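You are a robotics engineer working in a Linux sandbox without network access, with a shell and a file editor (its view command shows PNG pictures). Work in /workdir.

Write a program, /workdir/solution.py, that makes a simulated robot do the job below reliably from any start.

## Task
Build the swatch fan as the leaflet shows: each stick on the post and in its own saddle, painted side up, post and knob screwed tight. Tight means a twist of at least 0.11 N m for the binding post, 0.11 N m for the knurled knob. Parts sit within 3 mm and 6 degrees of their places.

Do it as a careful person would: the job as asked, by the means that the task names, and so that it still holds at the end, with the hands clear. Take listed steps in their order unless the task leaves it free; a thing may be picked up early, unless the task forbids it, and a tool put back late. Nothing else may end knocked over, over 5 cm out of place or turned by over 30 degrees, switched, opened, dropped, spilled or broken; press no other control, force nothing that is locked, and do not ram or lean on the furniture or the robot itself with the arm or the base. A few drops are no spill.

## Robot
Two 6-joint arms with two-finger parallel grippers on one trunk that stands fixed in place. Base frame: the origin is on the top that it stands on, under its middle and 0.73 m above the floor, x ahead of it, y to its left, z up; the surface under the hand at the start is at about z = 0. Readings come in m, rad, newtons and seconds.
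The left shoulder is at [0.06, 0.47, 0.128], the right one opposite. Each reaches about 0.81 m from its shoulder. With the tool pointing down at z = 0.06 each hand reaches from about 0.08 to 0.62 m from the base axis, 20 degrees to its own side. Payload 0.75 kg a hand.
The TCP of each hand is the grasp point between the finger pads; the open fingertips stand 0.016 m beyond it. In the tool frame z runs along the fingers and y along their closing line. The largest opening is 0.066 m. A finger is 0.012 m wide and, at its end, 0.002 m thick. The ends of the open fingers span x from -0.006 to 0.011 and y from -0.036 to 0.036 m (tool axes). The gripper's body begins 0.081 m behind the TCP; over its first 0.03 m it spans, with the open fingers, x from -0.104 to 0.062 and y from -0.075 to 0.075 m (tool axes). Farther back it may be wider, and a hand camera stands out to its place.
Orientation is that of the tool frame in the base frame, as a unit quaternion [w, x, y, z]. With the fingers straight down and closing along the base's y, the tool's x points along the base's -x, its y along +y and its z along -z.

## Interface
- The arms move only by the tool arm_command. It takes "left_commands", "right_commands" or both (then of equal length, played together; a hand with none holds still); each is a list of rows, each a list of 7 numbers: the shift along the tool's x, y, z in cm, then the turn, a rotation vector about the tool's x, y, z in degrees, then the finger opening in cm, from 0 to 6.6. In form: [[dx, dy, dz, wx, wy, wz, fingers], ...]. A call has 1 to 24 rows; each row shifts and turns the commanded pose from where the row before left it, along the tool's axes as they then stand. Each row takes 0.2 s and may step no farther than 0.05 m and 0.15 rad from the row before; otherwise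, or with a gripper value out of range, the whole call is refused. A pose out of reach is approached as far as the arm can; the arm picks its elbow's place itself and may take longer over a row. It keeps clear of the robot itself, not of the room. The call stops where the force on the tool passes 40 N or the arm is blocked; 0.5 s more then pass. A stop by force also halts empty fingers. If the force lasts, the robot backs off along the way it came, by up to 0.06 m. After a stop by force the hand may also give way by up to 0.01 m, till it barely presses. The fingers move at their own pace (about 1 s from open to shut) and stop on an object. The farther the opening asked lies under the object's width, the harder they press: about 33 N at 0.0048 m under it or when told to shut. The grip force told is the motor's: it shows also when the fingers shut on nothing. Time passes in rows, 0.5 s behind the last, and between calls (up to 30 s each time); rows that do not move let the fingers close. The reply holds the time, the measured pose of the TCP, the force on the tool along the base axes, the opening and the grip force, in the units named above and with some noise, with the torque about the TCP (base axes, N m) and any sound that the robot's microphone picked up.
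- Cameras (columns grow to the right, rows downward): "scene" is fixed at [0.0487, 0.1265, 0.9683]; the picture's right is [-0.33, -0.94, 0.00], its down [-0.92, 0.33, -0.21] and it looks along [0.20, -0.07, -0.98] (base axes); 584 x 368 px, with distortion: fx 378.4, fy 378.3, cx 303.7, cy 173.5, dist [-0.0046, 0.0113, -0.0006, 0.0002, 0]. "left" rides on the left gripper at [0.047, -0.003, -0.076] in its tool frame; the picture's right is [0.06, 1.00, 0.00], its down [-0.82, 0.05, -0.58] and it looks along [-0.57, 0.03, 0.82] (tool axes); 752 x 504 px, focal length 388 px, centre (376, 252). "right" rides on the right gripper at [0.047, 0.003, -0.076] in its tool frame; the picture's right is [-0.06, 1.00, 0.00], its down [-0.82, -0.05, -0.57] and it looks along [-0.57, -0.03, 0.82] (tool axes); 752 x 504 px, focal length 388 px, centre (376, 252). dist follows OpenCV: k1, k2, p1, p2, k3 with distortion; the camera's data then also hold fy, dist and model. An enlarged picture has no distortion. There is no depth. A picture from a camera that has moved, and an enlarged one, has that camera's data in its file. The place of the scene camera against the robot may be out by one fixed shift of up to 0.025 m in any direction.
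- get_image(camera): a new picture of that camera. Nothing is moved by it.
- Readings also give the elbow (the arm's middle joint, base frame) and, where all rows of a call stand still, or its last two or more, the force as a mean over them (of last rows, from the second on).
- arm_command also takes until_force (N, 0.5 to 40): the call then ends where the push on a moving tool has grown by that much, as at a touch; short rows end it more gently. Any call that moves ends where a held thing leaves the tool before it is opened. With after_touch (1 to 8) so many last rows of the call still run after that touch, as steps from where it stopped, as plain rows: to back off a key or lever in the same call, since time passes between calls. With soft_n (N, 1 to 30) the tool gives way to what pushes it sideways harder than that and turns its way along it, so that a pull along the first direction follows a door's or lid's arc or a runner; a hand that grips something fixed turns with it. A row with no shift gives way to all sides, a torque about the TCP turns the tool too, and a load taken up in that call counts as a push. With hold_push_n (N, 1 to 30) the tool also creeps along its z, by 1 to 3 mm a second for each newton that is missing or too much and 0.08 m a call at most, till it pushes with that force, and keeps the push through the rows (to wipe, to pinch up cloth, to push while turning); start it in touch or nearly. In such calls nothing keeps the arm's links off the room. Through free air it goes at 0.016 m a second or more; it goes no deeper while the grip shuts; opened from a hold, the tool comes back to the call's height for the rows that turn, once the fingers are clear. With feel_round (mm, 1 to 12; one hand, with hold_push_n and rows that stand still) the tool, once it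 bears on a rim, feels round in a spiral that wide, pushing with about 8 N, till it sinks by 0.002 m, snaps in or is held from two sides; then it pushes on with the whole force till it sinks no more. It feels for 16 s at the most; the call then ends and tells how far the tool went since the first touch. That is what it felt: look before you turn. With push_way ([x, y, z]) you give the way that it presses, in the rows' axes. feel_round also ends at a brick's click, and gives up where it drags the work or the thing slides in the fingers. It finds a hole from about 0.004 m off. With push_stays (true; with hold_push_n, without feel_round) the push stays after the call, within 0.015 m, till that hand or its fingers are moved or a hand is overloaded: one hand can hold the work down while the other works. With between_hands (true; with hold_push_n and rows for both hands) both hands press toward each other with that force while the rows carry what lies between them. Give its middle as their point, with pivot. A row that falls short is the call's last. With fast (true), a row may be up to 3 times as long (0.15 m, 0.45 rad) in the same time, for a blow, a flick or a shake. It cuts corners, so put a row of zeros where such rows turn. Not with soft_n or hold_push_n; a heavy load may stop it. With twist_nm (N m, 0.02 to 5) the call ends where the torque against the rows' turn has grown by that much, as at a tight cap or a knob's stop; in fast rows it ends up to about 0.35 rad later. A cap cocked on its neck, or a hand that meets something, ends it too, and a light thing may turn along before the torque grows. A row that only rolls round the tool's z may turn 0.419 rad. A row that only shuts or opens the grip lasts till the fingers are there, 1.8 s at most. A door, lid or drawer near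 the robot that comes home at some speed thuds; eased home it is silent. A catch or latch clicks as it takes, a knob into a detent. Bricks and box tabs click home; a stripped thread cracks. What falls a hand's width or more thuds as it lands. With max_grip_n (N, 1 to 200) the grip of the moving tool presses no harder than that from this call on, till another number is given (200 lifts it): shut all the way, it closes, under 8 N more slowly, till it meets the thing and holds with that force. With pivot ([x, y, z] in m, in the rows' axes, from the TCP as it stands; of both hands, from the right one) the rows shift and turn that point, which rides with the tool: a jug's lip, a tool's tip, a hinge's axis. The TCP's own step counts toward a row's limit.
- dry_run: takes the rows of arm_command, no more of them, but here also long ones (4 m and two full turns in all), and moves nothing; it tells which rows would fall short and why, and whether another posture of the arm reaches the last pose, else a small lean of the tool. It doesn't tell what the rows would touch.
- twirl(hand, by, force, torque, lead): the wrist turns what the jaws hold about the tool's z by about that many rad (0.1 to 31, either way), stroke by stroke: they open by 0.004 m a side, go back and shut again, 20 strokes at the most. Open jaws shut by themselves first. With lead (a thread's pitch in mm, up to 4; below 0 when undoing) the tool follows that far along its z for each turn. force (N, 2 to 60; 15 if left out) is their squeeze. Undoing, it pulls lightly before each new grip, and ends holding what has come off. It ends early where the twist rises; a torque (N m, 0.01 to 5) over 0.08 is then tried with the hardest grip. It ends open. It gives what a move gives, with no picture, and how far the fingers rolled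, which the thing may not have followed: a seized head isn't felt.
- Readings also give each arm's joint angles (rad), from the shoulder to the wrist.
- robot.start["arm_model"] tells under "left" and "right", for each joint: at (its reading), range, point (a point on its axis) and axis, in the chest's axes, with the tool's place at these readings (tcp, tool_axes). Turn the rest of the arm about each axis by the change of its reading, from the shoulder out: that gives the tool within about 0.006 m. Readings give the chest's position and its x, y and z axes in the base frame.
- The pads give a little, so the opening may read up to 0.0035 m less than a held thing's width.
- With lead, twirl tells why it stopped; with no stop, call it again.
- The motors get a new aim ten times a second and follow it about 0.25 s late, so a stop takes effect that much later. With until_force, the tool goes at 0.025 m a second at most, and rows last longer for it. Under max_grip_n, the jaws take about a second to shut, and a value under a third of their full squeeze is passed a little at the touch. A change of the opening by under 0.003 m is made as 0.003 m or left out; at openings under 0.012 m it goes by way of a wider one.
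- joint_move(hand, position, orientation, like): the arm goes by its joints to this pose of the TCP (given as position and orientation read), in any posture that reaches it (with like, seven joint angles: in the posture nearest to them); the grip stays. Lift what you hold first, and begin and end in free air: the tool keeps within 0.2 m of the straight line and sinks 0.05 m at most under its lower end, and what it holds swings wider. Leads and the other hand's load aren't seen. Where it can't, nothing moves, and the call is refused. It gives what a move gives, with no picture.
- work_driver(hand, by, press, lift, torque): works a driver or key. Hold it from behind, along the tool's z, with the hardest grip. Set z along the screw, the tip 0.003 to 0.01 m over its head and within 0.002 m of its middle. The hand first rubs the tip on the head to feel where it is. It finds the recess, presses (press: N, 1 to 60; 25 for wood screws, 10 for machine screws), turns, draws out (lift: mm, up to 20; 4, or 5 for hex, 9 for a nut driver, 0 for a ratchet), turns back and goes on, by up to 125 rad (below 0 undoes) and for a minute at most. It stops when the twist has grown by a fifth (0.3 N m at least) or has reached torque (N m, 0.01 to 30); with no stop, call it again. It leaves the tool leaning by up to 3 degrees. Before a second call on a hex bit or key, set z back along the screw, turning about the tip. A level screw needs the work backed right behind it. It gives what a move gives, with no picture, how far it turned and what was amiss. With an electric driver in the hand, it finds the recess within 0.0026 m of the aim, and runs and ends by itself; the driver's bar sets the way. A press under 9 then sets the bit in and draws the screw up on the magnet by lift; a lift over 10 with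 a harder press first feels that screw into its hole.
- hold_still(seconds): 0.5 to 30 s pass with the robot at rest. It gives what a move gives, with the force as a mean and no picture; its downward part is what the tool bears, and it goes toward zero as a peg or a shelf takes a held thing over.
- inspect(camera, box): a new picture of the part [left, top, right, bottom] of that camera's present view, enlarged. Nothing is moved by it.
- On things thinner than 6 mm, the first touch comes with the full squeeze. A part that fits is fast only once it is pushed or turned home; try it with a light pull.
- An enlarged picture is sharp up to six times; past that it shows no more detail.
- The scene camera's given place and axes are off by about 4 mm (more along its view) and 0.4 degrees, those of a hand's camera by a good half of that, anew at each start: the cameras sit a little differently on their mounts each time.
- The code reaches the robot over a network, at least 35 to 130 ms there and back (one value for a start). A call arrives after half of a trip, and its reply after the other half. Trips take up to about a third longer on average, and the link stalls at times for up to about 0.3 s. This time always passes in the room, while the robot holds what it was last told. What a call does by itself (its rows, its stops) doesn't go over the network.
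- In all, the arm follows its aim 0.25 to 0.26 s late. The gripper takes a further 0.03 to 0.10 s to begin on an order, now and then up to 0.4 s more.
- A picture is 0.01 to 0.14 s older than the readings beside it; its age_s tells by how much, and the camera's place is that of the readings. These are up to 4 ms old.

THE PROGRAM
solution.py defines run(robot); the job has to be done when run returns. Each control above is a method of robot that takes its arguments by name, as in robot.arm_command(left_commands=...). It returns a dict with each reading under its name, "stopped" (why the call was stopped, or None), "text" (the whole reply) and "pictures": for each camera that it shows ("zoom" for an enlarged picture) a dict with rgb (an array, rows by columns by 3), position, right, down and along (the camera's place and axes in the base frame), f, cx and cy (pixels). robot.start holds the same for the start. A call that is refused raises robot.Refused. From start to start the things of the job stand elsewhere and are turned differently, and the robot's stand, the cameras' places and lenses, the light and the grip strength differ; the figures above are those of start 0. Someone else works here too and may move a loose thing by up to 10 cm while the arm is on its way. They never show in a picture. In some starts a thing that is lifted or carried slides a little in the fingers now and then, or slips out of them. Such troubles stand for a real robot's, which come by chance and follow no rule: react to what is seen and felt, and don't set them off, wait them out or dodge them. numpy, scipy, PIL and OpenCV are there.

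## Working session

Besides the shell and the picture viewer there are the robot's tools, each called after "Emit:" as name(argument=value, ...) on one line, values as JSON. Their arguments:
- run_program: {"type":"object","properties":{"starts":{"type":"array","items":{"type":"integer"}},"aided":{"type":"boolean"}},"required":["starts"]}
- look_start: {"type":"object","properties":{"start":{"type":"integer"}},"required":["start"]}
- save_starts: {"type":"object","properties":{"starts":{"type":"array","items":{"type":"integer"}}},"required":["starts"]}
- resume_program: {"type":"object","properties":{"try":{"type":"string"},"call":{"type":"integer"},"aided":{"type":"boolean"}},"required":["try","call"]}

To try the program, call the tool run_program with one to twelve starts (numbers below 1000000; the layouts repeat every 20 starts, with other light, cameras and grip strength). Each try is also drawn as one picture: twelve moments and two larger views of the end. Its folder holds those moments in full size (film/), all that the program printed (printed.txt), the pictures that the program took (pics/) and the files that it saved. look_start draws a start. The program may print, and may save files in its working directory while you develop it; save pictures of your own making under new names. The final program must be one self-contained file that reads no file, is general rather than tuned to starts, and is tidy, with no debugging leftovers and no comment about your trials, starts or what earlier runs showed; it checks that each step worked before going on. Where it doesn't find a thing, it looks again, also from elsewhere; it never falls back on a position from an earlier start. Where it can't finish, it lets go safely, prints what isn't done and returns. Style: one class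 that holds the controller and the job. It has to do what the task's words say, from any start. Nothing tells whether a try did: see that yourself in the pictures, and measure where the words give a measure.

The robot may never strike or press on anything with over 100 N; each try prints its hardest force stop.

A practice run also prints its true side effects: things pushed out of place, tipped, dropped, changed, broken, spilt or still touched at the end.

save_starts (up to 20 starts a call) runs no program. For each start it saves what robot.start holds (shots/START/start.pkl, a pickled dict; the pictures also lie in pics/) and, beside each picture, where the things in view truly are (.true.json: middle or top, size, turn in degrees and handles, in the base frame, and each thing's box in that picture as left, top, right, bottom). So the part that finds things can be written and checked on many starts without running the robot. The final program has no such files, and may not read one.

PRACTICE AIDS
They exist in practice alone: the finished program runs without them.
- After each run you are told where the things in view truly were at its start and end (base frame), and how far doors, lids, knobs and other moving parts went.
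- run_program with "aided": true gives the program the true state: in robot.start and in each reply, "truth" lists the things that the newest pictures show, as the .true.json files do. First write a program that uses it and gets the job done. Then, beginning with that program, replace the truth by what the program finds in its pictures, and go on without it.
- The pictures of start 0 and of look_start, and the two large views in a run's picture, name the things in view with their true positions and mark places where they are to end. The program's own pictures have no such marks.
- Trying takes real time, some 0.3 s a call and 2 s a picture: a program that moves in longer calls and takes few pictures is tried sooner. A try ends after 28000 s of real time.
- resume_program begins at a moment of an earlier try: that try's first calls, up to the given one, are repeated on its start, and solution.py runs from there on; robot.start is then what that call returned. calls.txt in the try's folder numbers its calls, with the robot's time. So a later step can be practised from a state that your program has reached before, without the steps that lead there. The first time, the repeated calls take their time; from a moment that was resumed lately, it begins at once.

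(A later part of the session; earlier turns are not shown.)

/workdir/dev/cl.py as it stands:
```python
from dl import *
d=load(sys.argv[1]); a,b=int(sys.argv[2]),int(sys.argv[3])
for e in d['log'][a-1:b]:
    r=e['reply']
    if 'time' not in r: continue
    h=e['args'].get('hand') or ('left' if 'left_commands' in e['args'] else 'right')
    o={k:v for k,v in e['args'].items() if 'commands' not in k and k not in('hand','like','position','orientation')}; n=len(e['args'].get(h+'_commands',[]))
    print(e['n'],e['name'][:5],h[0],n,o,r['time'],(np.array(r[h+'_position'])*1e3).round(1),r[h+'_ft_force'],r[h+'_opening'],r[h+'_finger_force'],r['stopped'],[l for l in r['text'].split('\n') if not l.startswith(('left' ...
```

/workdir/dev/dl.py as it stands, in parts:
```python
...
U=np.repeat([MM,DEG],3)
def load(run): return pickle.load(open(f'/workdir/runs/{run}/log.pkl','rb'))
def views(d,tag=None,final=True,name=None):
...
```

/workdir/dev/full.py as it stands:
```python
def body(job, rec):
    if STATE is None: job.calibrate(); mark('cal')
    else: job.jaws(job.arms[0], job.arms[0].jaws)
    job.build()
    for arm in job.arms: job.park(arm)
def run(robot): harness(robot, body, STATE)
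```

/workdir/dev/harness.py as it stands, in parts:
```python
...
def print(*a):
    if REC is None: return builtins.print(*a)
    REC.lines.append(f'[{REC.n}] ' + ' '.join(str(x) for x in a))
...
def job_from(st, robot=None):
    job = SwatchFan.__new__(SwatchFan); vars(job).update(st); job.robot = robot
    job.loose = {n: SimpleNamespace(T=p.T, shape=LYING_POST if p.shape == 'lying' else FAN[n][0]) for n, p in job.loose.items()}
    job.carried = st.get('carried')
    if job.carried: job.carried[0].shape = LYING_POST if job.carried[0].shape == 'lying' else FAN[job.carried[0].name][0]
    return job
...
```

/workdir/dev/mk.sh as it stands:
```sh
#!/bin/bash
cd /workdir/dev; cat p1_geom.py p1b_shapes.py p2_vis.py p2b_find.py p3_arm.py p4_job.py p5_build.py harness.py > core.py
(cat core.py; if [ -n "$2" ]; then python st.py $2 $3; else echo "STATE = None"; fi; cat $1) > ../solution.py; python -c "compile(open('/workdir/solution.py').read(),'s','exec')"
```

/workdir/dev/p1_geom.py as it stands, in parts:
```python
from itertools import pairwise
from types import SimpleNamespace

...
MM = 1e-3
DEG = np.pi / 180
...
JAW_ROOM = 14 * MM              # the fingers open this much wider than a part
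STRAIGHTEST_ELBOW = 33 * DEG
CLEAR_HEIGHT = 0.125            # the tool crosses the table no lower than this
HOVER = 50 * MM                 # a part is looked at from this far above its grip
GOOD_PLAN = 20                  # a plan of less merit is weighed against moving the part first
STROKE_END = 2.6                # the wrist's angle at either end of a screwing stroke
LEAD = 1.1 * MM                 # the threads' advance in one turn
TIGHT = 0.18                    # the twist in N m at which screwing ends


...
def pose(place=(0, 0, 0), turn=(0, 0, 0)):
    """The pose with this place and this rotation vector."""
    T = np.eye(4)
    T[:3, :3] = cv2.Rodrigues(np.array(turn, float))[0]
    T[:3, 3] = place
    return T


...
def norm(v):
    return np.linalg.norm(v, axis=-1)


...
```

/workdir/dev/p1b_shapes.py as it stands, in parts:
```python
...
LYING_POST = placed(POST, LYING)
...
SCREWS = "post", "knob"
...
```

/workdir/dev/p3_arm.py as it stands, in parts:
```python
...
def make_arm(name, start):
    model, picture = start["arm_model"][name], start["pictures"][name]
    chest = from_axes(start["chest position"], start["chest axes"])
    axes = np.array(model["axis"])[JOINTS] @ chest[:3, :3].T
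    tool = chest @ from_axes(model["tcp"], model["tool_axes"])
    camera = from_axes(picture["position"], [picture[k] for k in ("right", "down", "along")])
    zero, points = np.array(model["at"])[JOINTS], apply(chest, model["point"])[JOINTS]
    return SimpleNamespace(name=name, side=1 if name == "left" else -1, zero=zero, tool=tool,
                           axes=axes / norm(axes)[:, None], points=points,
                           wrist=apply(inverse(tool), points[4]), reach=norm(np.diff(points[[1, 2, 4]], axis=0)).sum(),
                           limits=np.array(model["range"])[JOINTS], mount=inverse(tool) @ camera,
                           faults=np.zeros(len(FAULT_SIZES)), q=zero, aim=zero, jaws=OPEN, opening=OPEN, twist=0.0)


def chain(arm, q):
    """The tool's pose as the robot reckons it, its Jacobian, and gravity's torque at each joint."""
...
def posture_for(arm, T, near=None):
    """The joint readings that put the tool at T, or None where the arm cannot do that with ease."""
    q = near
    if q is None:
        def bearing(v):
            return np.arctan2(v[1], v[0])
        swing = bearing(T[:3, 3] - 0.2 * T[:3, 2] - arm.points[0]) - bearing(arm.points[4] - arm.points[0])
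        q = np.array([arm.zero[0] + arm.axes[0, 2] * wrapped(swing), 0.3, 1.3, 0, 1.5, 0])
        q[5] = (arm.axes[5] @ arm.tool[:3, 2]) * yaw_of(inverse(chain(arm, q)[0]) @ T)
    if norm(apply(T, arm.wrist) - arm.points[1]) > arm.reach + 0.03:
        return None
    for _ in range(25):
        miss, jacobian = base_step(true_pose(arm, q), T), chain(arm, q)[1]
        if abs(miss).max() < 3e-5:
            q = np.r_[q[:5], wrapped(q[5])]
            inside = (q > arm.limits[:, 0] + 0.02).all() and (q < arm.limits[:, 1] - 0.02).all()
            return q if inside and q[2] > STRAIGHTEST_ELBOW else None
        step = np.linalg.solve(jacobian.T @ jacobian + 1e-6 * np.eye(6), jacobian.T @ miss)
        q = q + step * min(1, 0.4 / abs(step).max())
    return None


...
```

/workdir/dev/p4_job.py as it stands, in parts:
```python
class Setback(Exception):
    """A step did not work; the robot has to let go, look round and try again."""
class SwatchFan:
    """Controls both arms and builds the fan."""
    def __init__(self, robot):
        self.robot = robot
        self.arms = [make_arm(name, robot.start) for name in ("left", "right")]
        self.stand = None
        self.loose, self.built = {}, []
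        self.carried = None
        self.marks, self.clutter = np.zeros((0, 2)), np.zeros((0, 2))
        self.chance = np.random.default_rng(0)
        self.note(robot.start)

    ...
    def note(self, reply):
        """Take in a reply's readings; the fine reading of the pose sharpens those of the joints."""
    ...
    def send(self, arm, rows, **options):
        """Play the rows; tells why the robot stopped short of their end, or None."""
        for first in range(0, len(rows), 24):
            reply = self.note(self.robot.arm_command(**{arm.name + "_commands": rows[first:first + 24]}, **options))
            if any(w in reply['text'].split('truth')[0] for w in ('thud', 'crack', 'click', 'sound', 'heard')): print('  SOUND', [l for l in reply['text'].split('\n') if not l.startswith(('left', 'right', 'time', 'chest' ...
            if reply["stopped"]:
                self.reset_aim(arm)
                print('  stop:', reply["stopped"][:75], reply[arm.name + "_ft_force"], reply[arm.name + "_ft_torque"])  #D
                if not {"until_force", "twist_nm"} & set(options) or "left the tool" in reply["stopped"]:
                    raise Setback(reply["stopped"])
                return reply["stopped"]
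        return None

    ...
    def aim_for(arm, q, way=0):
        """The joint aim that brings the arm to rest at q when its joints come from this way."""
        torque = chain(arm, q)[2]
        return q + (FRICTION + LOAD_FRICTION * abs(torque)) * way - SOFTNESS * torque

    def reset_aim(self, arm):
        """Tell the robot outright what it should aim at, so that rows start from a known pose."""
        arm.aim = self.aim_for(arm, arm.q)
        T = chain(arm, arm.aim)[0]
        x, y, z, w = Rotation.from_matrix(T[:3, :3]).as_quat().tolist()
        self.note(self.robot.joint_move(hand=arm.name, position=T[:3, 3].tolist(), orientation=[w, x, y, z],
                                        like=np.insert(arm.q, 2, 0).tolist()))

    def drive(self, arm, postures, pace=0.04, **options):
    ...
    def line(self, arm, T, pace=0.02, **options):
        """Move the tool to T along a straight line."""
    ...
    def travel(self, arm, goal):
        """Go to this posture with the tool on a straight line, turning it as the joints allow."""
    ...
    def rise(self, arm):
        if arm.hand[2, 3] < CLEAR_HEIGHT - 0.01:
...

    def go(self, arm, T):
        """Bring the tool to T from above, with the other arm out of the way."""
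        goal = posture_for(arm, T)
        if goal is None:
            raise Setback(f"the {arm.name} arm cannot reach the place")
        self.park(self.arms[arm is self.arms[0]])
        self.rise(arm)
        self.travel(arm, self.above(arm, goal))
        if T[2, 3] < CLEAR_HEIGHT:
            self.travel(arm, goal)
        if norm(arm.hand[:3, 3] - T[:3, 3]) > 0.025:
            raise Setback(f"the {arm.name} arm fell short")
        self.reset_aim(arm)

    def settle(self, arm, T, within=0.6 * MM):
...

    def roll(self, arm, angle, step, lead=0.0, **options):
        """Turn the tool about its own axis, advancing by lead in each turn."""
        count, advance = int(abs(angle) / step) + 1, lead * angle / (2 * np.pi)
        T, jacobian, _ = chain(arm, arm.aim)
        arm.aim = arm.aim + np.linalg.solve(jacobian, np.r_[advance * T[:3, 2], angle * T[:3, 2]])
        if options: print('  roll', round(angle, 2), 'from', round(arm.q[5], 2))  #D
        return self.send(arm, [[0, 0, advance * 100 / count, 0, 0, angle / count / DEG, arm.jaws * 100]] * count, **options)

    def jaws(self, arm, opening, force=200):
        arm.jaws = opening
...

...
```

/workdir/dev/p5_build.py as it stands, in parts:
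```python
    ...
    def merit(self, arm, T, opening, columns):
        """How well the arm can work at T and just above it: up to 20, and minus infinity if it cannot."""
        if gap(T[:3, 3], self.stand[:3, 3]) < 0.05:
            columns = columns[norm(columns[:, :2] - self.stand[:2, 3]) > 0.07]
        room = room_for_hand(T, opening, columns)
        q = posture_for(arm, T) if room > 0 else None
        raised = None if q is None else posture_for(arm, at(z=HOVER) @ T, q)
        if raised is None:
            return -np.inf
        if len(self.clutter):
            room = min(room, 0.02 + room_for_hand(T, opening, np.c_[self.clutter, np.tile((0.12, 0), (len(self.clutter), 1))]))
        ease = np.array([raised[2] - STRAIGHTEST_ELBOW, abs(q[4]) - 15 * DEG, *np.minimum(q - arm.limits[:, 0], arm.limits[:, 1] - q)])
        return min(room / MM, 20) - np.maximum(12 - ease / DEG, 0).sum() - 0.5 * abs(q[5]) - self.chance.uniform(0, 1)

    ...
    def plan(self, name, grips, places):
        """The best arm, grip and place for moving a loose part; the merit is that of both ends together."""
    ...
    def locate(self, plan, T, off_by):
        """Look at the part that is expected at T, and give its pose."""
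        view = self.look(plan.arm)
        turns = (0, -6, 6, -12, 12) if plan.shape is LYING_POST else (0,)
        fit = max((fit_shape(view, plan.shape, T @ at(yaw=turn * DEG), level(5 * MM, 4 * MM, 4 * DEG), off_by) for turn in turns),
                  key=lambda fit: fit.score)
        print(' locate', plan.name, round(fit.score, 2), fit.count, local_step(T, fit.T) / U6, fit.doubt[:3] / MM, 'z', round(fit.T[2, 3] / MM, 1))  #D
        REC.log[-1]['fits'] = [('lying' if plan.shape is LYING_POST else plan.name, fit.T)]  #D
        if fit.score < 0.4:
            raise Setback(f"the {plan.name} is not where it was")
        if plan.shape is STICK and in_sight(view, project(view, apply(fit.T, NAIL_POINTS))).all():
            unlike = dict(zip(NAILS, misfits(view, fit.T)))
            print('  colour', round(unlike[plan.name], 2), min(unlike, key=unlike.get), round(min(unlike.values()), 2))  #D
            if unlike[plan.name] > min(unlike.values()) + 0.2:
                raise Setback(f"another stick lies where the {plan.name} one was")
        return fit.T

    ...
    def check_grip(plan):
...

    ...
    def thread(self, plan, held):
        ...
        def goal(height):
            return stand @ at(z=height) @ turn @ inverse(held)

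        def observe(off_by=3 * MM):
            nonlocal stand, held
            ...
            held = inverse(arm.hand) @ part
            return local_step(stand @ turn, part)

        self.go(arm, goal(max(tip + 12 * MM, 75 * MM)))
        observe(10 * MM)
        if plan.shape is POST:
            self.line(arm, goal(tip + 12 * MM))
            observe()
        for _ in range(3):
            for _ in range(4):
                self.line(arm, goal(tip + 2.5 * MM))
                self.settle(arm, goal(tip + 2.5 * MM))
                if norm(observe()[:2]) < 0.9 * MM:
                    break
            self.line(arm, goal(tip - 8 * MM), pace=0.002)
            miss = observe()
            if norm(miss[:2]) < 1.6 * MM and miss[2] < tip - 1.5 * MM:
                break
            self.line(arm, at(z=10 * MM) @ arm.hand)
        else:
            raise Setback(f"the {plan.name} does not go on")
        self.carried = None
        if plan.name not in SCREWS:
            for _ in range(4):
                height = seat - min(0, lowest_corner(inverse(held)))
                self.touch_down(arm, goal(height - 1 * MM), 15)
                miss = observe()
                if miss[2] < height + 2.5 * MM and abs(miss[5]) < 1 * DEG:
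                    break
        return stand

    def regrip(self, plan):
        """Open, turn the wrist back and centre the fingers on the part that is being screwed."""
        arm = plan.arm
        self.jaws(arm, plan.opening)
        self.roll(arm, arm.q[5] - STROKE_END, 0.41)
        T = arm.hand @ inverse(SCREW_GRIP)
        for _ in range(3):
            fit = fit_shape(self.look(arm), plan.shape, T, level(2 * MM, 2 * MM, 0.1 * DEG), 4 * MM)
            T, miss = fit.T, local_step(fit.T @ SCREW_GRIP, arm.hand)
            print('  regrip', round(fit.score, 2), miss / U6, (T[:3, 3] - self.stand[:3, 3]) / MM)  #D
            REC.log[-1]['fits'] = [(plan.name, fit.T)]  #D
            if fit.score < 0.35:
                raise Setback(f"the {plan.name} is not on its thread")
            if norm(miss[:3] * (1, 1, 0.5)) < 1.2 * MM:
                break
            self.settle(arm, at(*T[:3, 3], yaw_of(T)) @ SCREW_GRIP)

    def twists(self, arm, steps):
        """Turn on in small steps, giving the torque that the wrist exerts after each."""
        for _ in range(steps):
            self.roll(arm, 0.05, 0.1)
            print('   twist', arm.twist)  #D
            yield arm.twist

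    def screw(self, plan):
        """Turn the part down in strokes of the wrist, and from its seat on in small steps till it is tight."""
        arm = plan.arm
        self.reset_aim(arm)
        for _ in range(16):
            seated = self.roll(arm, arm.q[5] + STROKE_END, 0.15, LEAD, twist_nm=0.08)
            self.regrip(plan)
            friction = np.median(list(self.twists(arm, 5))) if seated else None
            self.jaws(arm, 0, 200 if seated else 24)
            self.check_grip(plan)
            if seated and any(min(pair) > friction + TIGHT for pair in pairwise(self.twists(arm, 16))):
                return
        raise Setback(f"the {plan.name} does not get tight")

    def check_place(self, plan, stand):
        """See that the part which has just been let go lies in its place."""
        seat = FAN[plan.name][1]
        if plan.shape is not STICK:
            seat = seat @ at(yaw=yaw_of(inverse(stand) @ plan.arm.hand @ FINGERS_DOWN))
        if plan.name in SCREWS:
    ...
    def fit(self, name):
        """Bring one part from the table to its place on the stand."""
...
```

View /workdir/runs/027_start2/film/11_247s.png

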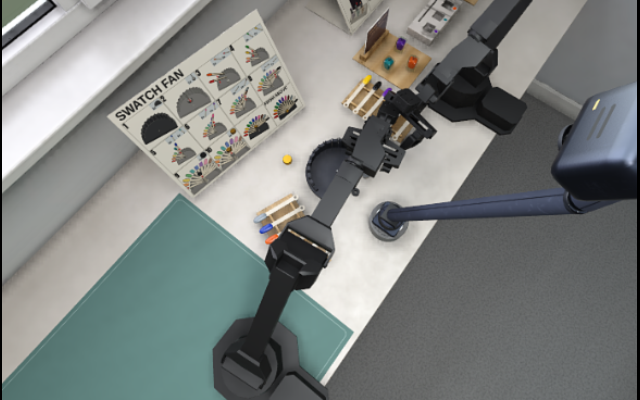

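```bash
cd /workdir/dev; python - <<'E'
from dl import *
import glob,collections,re
C=collections.Counter()
for r in sorted(glob.glob('/workdir/runs/0[12]*_start*')):
    try: d=pickle.load(open(r+'/log.pkl','rb'))
    except Exception: continue
    for e in d['log']:
        for l in e['reply'].get('text','').split('\n'):
            if not re.match(r'(left|right)_|time|chest|truth|(left|right) joints allow',l):
                C[re.sub(r'[-0-9.]+','#',l)[:150]]+=1
for k,v in C.most_common(25): print(v,k)
E
grep -n -i -e sound -e setback ../runs/027_start4/out.txt | cut -c1-250
```

```text
1448 taken
89 stopped in row # (left hand): the force on the tool changed by as much as was asked; the commanded pose now lies on the row's line, as far along as th
24 stopped in row # (right hand): the force on the tool changed by as much as was asked; the commanded pose now lies on the row's line, as far along as t
12 # times; it has an f, cx and cy of its own
6 stopped in row # (left hand): the torque grew by the amount asked; the commanded pose is now the measured one
4 right hand out of reach, approached as far as the arm can: row # (row #: joint # at its end (# is at the shoulder); short by # m and # rad)
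3 stopped in row # (left hand): the held thing left the tool; the commanded pose is now the measured one
2 fingers rolled: #
2 strokes: #
1 left hand out of reach, approached as far as the arm can: row # (row #: the arm would meet the robot's body; short by # m and # rad)
1 right hand out of reach, approached as far as the arm can: row # (row #: the arm can't take that pose from this posture; short by # m and # rad)
1 heard: thud
1 stopped in row # (right hand): the held thing left the tool; the commanded pose is now the measured one
209:[529]   SOUND ['heard: thud', 'stopped in row 2 (right hand): the held thing left the tool; the commanded pose is now the measured one']
211:[530] Setback with the black: stopped in row 2 (right hand): the held thing left the tool; the commanded pose is now the measured one
252:[669] Setback with the knob: the right arm cannot reach along a line
254:[712] Setback with the knob: the knob is nowhere to be seen
256:[754] Setback with the knob: the knob is nowhere to be seen
265:    raise Setback(f"the {name} is nowhere to be seen")
266:<run_path>.Setback: the knob is nowhere to be seen
```

```bash
cd /workdir/dev; python cl.py 027_start4 526 531 | cut -c1-200; python - <<'E'
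from dl import *
import glob,collections,re
d=load('027_start4')
for i in range(526,531):
    e=d['log'][i]; print(e['n'],[(t['centre'],t['yaw'],t['tilt']) for t in e['reply']['truth'] if t['name']=='swatch stick' and t['centre'][2]<0.024 or t['name']=='swatch stick' and t['tilt']>1])
for r in sorted(glob.glob('/workdir/runs/0[12]*_start*')):
    try: d=pickle.load(open(r+'/log.pkl','rb'))
    except Exception: continue
    for e in d['log']:
        for l in e['reply'].get('text','').split('\n'):
            if 'out of reach' in l: print(r[-11:],e['n'],len(e['args'].get('left_commands',e['args'].get('right_commands',[]))),l[:220])
E
```

```text
526 arm_c r 1 {} 703.9 [ 204.3 -148.    26.4] [-4.4, -6.7, -0.6] 0.0309 0.0 None []
527 arm_c r 1 {'max_grip_n': 200} 705.0 [ 205.2 -147.1   26.4] [-3.0, -5.8, 0.2] 0.015 22.3 None []
528 arm_c r 4 {} 706.4 [ 204.3 -147.6   49.9] [-0.4, -0.7, -6.7] 0.015 22.5 None []
529 arm_c r 2 {} 708.1 [ 202.8 -147.6  125.3] [1.7, 3.2, 2.1] 0.0 17.4 stopped in row 2 (right hand): the held thing left the tool; the commanded pose is now the measured one ['heard: thud', 'stopped 
530 joint r 0 {} 708.8 [ 202.4 -148.6  125.1] [-0.5, -4.2, -2.0] 0.0 17.3 None []
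531 joint l 0 {} 709.6 [244.5 424.1 301.3] [1.6, -1.4, 1.2] 0.066 0.0 None []
527 [([0.194, -0.208, 0.018], -103.0, 0)]
528 []
529 [([0.196, -0.188, 0.018], -103.0, 0)]
530 [([0.196, -0.188, 0.018], -103.0, 0)]
531 [([0.196, -0.188, 0.018], -103.0, 0)]
/011_start0 14 9 left hand out of reach, approached as far as the arm can: row 8 (row 8: the arm would meet the robot's body; short by 0.009 m and 0.0 rad)
/027_start2 136 15 right hand out of reach, approached as far as the arm can: row 2 (row 2: the arm can't take that pose from this posture; short by 0.026 m and 0.105 rad)
/027_start4 662 2 right hand out of reach, approached as far as the arm can: row 1 (row 1: joint 6 at its end (1 is at the shoulder); short by 0.002 m and 0.244 rad)
/027_start4 665 24 right hand out of reach, approached as far as the arm can: row 1 (row 1: joint 6 at its end (1 is at the shoulder); short by 0.001 m and 0.14 rad)
/027_start4 666 14 right hand out of reach, approached as far as the arm can: row 1 (row 1: joint 6 at its end (1 is at the shoulder); short by 0.001 m and 0.14 rad)
/027_start4 668 2 right hand out of reach, approached as far as the arm can: row 1 (row 1: joint 6 at its end (1 is at the shoulder); short by 0.001 m and 0.227 rad)
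```

```bash
cd /workdir/dev; python - <<'E'
import re
def sub(f,a,b,n=1):
    s=open(f).read(); assert s.count(a)>=1,(f,a); open(f,'w').write(s.replace(a,b) if n==0 else s.replace(a,b,n))
sub('p1_geom.py',"STRAIGHTEST_ELBOW = 33 * DEG\n","STRAIGHTEST_ELBOW = 33 * DEG\nSTRAIGHTEST_WRIST = 12 * DEG\n")
sub('p3_arm.py',"return q if inside and q[2] > STRAIGHTEST_ELBOW else None","return q if inside and q[2] > STRAIGHTEST_ELBOW and q[4] > STRAIGHTEST_WRIST else None")
sub('p3_arm.py',"axes=axes / norm(axes)[:, None], points=points,","axes=axes / norm(axes)[:, None], points=points, spin=np.sign(axes[5] @ tool[:3, 2]),")
sub('p3_arm.py',"q[5] = (arm.axes[5] @ arm.tool[:3, 2]) * yaw_of","q[5] = arm.spin * yaw_of")
sub('p5_build.py',"abs(q[4]) - 15 * DEG","q[4] - STRAIGHTEST_WRIST")
sub('p4_job.py','''            if reply["stopped"]:
                self.reset_aim(arm)
''','''            if "out of reach" in reply["text"]:
                print([l for l in reply['text'].split('\\n') if 'out of reach' in l])  #D
                self.reset_aim(arm)
                raise Setback(f"the {arm.name} arm fell short")
            if reply["stopped"]:
                arm.aim = arm.q
                self.reset_aim(arm)
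''')
sub('p4_job.py','''    def reset_aim(self, arm):
        """Tell the robot outright what it should aim at, so that rows start from a known pose."""
        arm.aim = self.aim_for(arm, arm.q)
        T = chain(arm, arm.aim)[0]
        x, y, z, w = Rotation.from_matrix(T[:3, :3]).as_quat().tolist()
        self.note(self.robot.joint_move(hand=arm.name, position=T[:3, 3].tolist(), orientation=[w, x, y, z],
                                        like=np.insert(arm.q, 2, 0).tolist()))
''','''    def reset_aim(self, arm, q=None):
        """Tell the robot outright what it should aim at, so that rows start from a known pose."""
        aim = self.aim_for(arm, arm.q if q is None else q)
        T = chain(arm, aim)[0]
        x, y, z, w = Rotation.from_matrix(T[:3, :3]).as_quat().tolist()
        with suppress(self.robot.Refused):
            self.note(self.robot.joint_move(hand=arm.name, position=T[:3, 3].tolist(), orientation=[w, x, y, z],
                                            like=np.insert(aim, 2, 0).tolist()))
            arm.aim = aim
''')
sub('p1_geom.py',"from itertools import pairwise\n","from contextlib import suppress\nfrom itertools import pairwise\n")
sub('p4_job.py','''            self.rise(arm)
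            self.travel(arm, posture_for(arm, home))
''','''            self.rise(arm)
            with suppress(Setback):
                self.travel(arm, posture_for(arm, home))
            if norm(arm.hand[:3, 3] - home[:3, 3]) > 0.03:
                self.reset_aim(arm, posture_for(arm, home))
            if norm(arm.hand[:3, 3] - home[:3, 3]) > 0.03:
                raise Setback(f"the {arm.name} arm cannot get out of the way")
''')
sub('p4_job.py','''    def roll(self, arm, angle, step, lead=0.0, **options):
        """Turn the tool about its own axis, advancing by lead in each turn."""
''','''    def roll(self, arm, goal, step, lead=0.0, **options):
        """Turn the tool about its own axis till the wrist is at this angle, advancing by lead in each turn."""
        angle = goal - arm.spin * arm.aim[5]
''')
sub('p5_build.py',"self.roll(arm, arm.q[5] - STROKE_END, 0.41)","self.roll(arm, -STROKE_END, 0.41)")
sub('p5_build.py',"self.roll(arm, 0.05, 0.1)","self.roll(arm, arm.spin * arm.aim[5] + 0.05, 0.1)")
sub('p5_build.py','''        for _ in range(16):
            seated = self.roll(arm, arm.q[5] + STROKE_END, 0.15, LEAD, twist_nm=0.08)
            self.regrip(plan)
            friction = np.median(list(self.twists(arm, 5))) if seated else None
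            self.jaws(arm, 0, 200 if seated else 24)
            self.check_grip(plan)
            if seated and any(min(pair) > friction + TIGHT for pair in pairwise(self.twists(arm, 16))):
                return
        raise Setback(f"the {plan.name} does not get tight")
''','''        for _ in range(16):
            seated = self.roll(arm, STROKE_END, 0.15, LEAD, twist_nm=0.05)
            self.regrip(plan)
            friction = np.mean([self.turn_on(arm) for _ in range(7)][1:]) if seated else None
            self.jaws(arm, 0)
            self.check_grip(plan)
            twists = []
            while seated and len(twists) < 16:
                twists.append(self.turn_on(arm) - friction)
                if len(twists) >= 3 and np.mean(twists[-3:]) > TIGHT or len(twists) == 16 and np.mean(twists[-8:]) > JUST_TIGHT:
                    print('  tight', np.round(twists, 2))  #D
                    return
            if seated: print('  not tight', np.round(twists, 2))  #D
        raise Setback(f"the {plan.name} does not get tight")
''')
sub('p5_build.py','''    def twists(self, arm, steps):
        """Turn on in small steps, giving the torque that the wrist exerts after each."""
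        for _ in range(steps):
            self.roll(arm, arm.spin * arm.aim[5] + 0.05, 0.1)
            print('   twist', arm.twist)  #D
            yield arm.twist
''','''    def turn_on(self, arm):
        """Turn on by a small step; gives the torque that the wrist then exerts."""
        self.roll(arm, arm.spin * arm.aim[5] + 0.05, 0.1)
        return arm.twist
''')
sub('p1_geom.py',"TIGHT = 0.18                    # the twist in N m at which screwing ends\n","TIGHT = 0.18                    # the twist in N m at which screwing ends,\nJUST_TIGHT = 0.135              # and the one that will do if the fingers slip before that\n")
sub('p1_geom.py',"from itertools import pairwise\n","")
sub('p5_build.py',"        for _ in range(3):\n            for _ in range(4):\n                self.line(arm, goal(tip + 2.5 * MM))","        for _ in range(5):\n            for _ in range(4):\n                self.line(arm, goal(tip + 2.5 * MM))")
sub('p5_build.py',"miss[2] < tip - 1.5 * MM:","miss[2] < tip - (1.5 if plan.name in SCREWS else 4) * MM:")
sub('p5_build.py','''        self.carried = None
        if plan.name not in SCREWS:
            for _ in range(4):''','''        if plan.name not in SCREWS:
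            for _ in range(4):''')
sub('p5_build.py','''                    break
        return stand
''','''                    break
        self.carried = None
        return stand
''')
sub('p5_build.py','''        if fit.score < 0.4:
            raise Setback(f"the {plan.name} is not where it was")''','''        if fit.score < (0.33 if plan.shape is LYING_POST else 0.4):
            raise Setback(f"the {plan.name} is not where it was")''')
sub('harness.py',"    job = SwatchFan.__new__(SwatchFan); vars(job).update(st); job.robot = robot\n","    job = SwatchFan.__new__(SwatchFan); vars(job).update(st); job.robot = robot\n    for a in job.arms: a.spin = np.sign(a.axes[5] @ a.tool[:3, 2])\n")
E
./mk.sh full.py; cat t24.py; time python t24.py 2>&1 | tail -30 | cut -c1-250
```

```text
from dl import *
import core
core.print=lambda *a:None
for s in map(int,sys.argv[1:]):
    j=caljob(s); t=time.time(); out=[]
    for name in FAN:
        for k in range(4):
            part=j.loose[name]
            plan=j.plan(name,*j.next_step(name,part.shape,part.T)); relay=j.plan_relay(name) if plan.merit<GOOD_PLAN else plan
            f=lambda p:f"{p.arm.name[0]}{round(np.arctan2(p.grip[0,2],-p.grip[2,2])/DEG)}:{round(p.merit)}"
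            if max(plan.merit,relay.merit)==-np.inf: out.append(name+' FAIL'); break
            if relay.merit>plan.merit+6: part.T=relay.place; out.append(f'[{name} relay {f(relay)} ({plan.merit:.0f}) {(relay.place[:2,3]*1e3).round()}]')
            elif part.shape is LYING_POST: part.shape,part.T=POST,at(*(plan.place@LYING)[:2,3]); out.append(f'[up {f(plan)} {(part.T[:2,3]*1e3).round()}]')
            else:
                if plan.merit<25: out.append(name+' '+f(plan))
                break
        j.loose.pop(name); j.built.append(name)
    builtins.print(s,' '.join(out),round(time.time()-t),flush=True)
real	0m0.541s
user	0m0.695s
sys	0m0.044s
```

```bash
cd /workdir/dev; (python t24.py 0 1 2 3 4 5 6 7 8 9 > /tmp/a.txt 2>&1 &) ; python t24.py 10 11 12 13 14 15 16 17 18 19 > /tmp/b.txt 2>&1; sleep 20; cat /tmp/a.txt /tmp/b.txt | cut -c1-250
```

```text
0 [up l-35:38 [365. 135.]] 4
1 [post relay r0:38 (-inf) [177.  69.]] [up l-28:27 [355.  75.]] blue l0:21 grey l0:22 collar l30:24 10
2 [post relay r20:36 (-inf) [  93. -144.]] [up r-35:33 [ 140. -165.]] blue l0:23 grey l0:21 [knob relay l30:25 (-inf) [315.  95.]] 13
3 [post relay l20:37 (15) [109.  83.]] [up l-35:32 [335. 210.]] collar l30:17 14
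4 [up l-35:37 [285. 120.]] red l12:24 4
5 [post relay l0:38 (11) [146. 113.]] [up l-35:37 [340. -60.]] green l0:21 11
6 [up l-28:35 [300. 100.]] collar r30:16 8
7 [post relay l20:36 (-inf) [237. 167.]] [up l-35:36 [125. -45.]] collar l15:18 [knob relay r45:20 (-inf) [180. 155.]] 14
8 [up r-28:22 [385. -10.]] pink l0:22 white l0:22 5
9 [up l-35:35 [125. -30.]] knob r0:25 4
10 [post relay l20:36 (-inf) [177.  51.]] [up l-28:26 [165.  45.]] knob l0:22 11
11 [up l-35:38 [140. 140.]] knob l0:24 4
12 [up l-35:38 [365.  45.]] knob r0:19 6
13 [up l-28:35 [165.  30.]] grey l0:18 6
14 [up l-35:23 [125.   0.]] [collar relay l45:11 (-inf) [130. 135.]] 6
15 [post relay l-20:31 (14) [284. 203.]] [up l-28:34 [310. 125.]] [knob relay r15:22 (-inf) [ 105. -115.]] 14
16 [post relay l0:39 (-inf) [153.  34.]] [up r-35:26 [130.  60.]] yellow l0:24 9
17 [post relay l0:37 (8) [ 64. 127.]] [up l-35:26 [120. 110.]] orange l0:23 white l0:22 knob l0:24 10
18 [up l-28:34 [370. 130.]] [yellow relay r0:28 (18) [ 169. -143.]] grey l-24:23 collar l30:19 10
19 [post relay l0:38 (-inf) [151. -98.]] [up r-28:27 [135. -15.]] green l-12:25 pink l0:22 [knob relay l30:20 (-inf) [ 80. 100.]] 10
```

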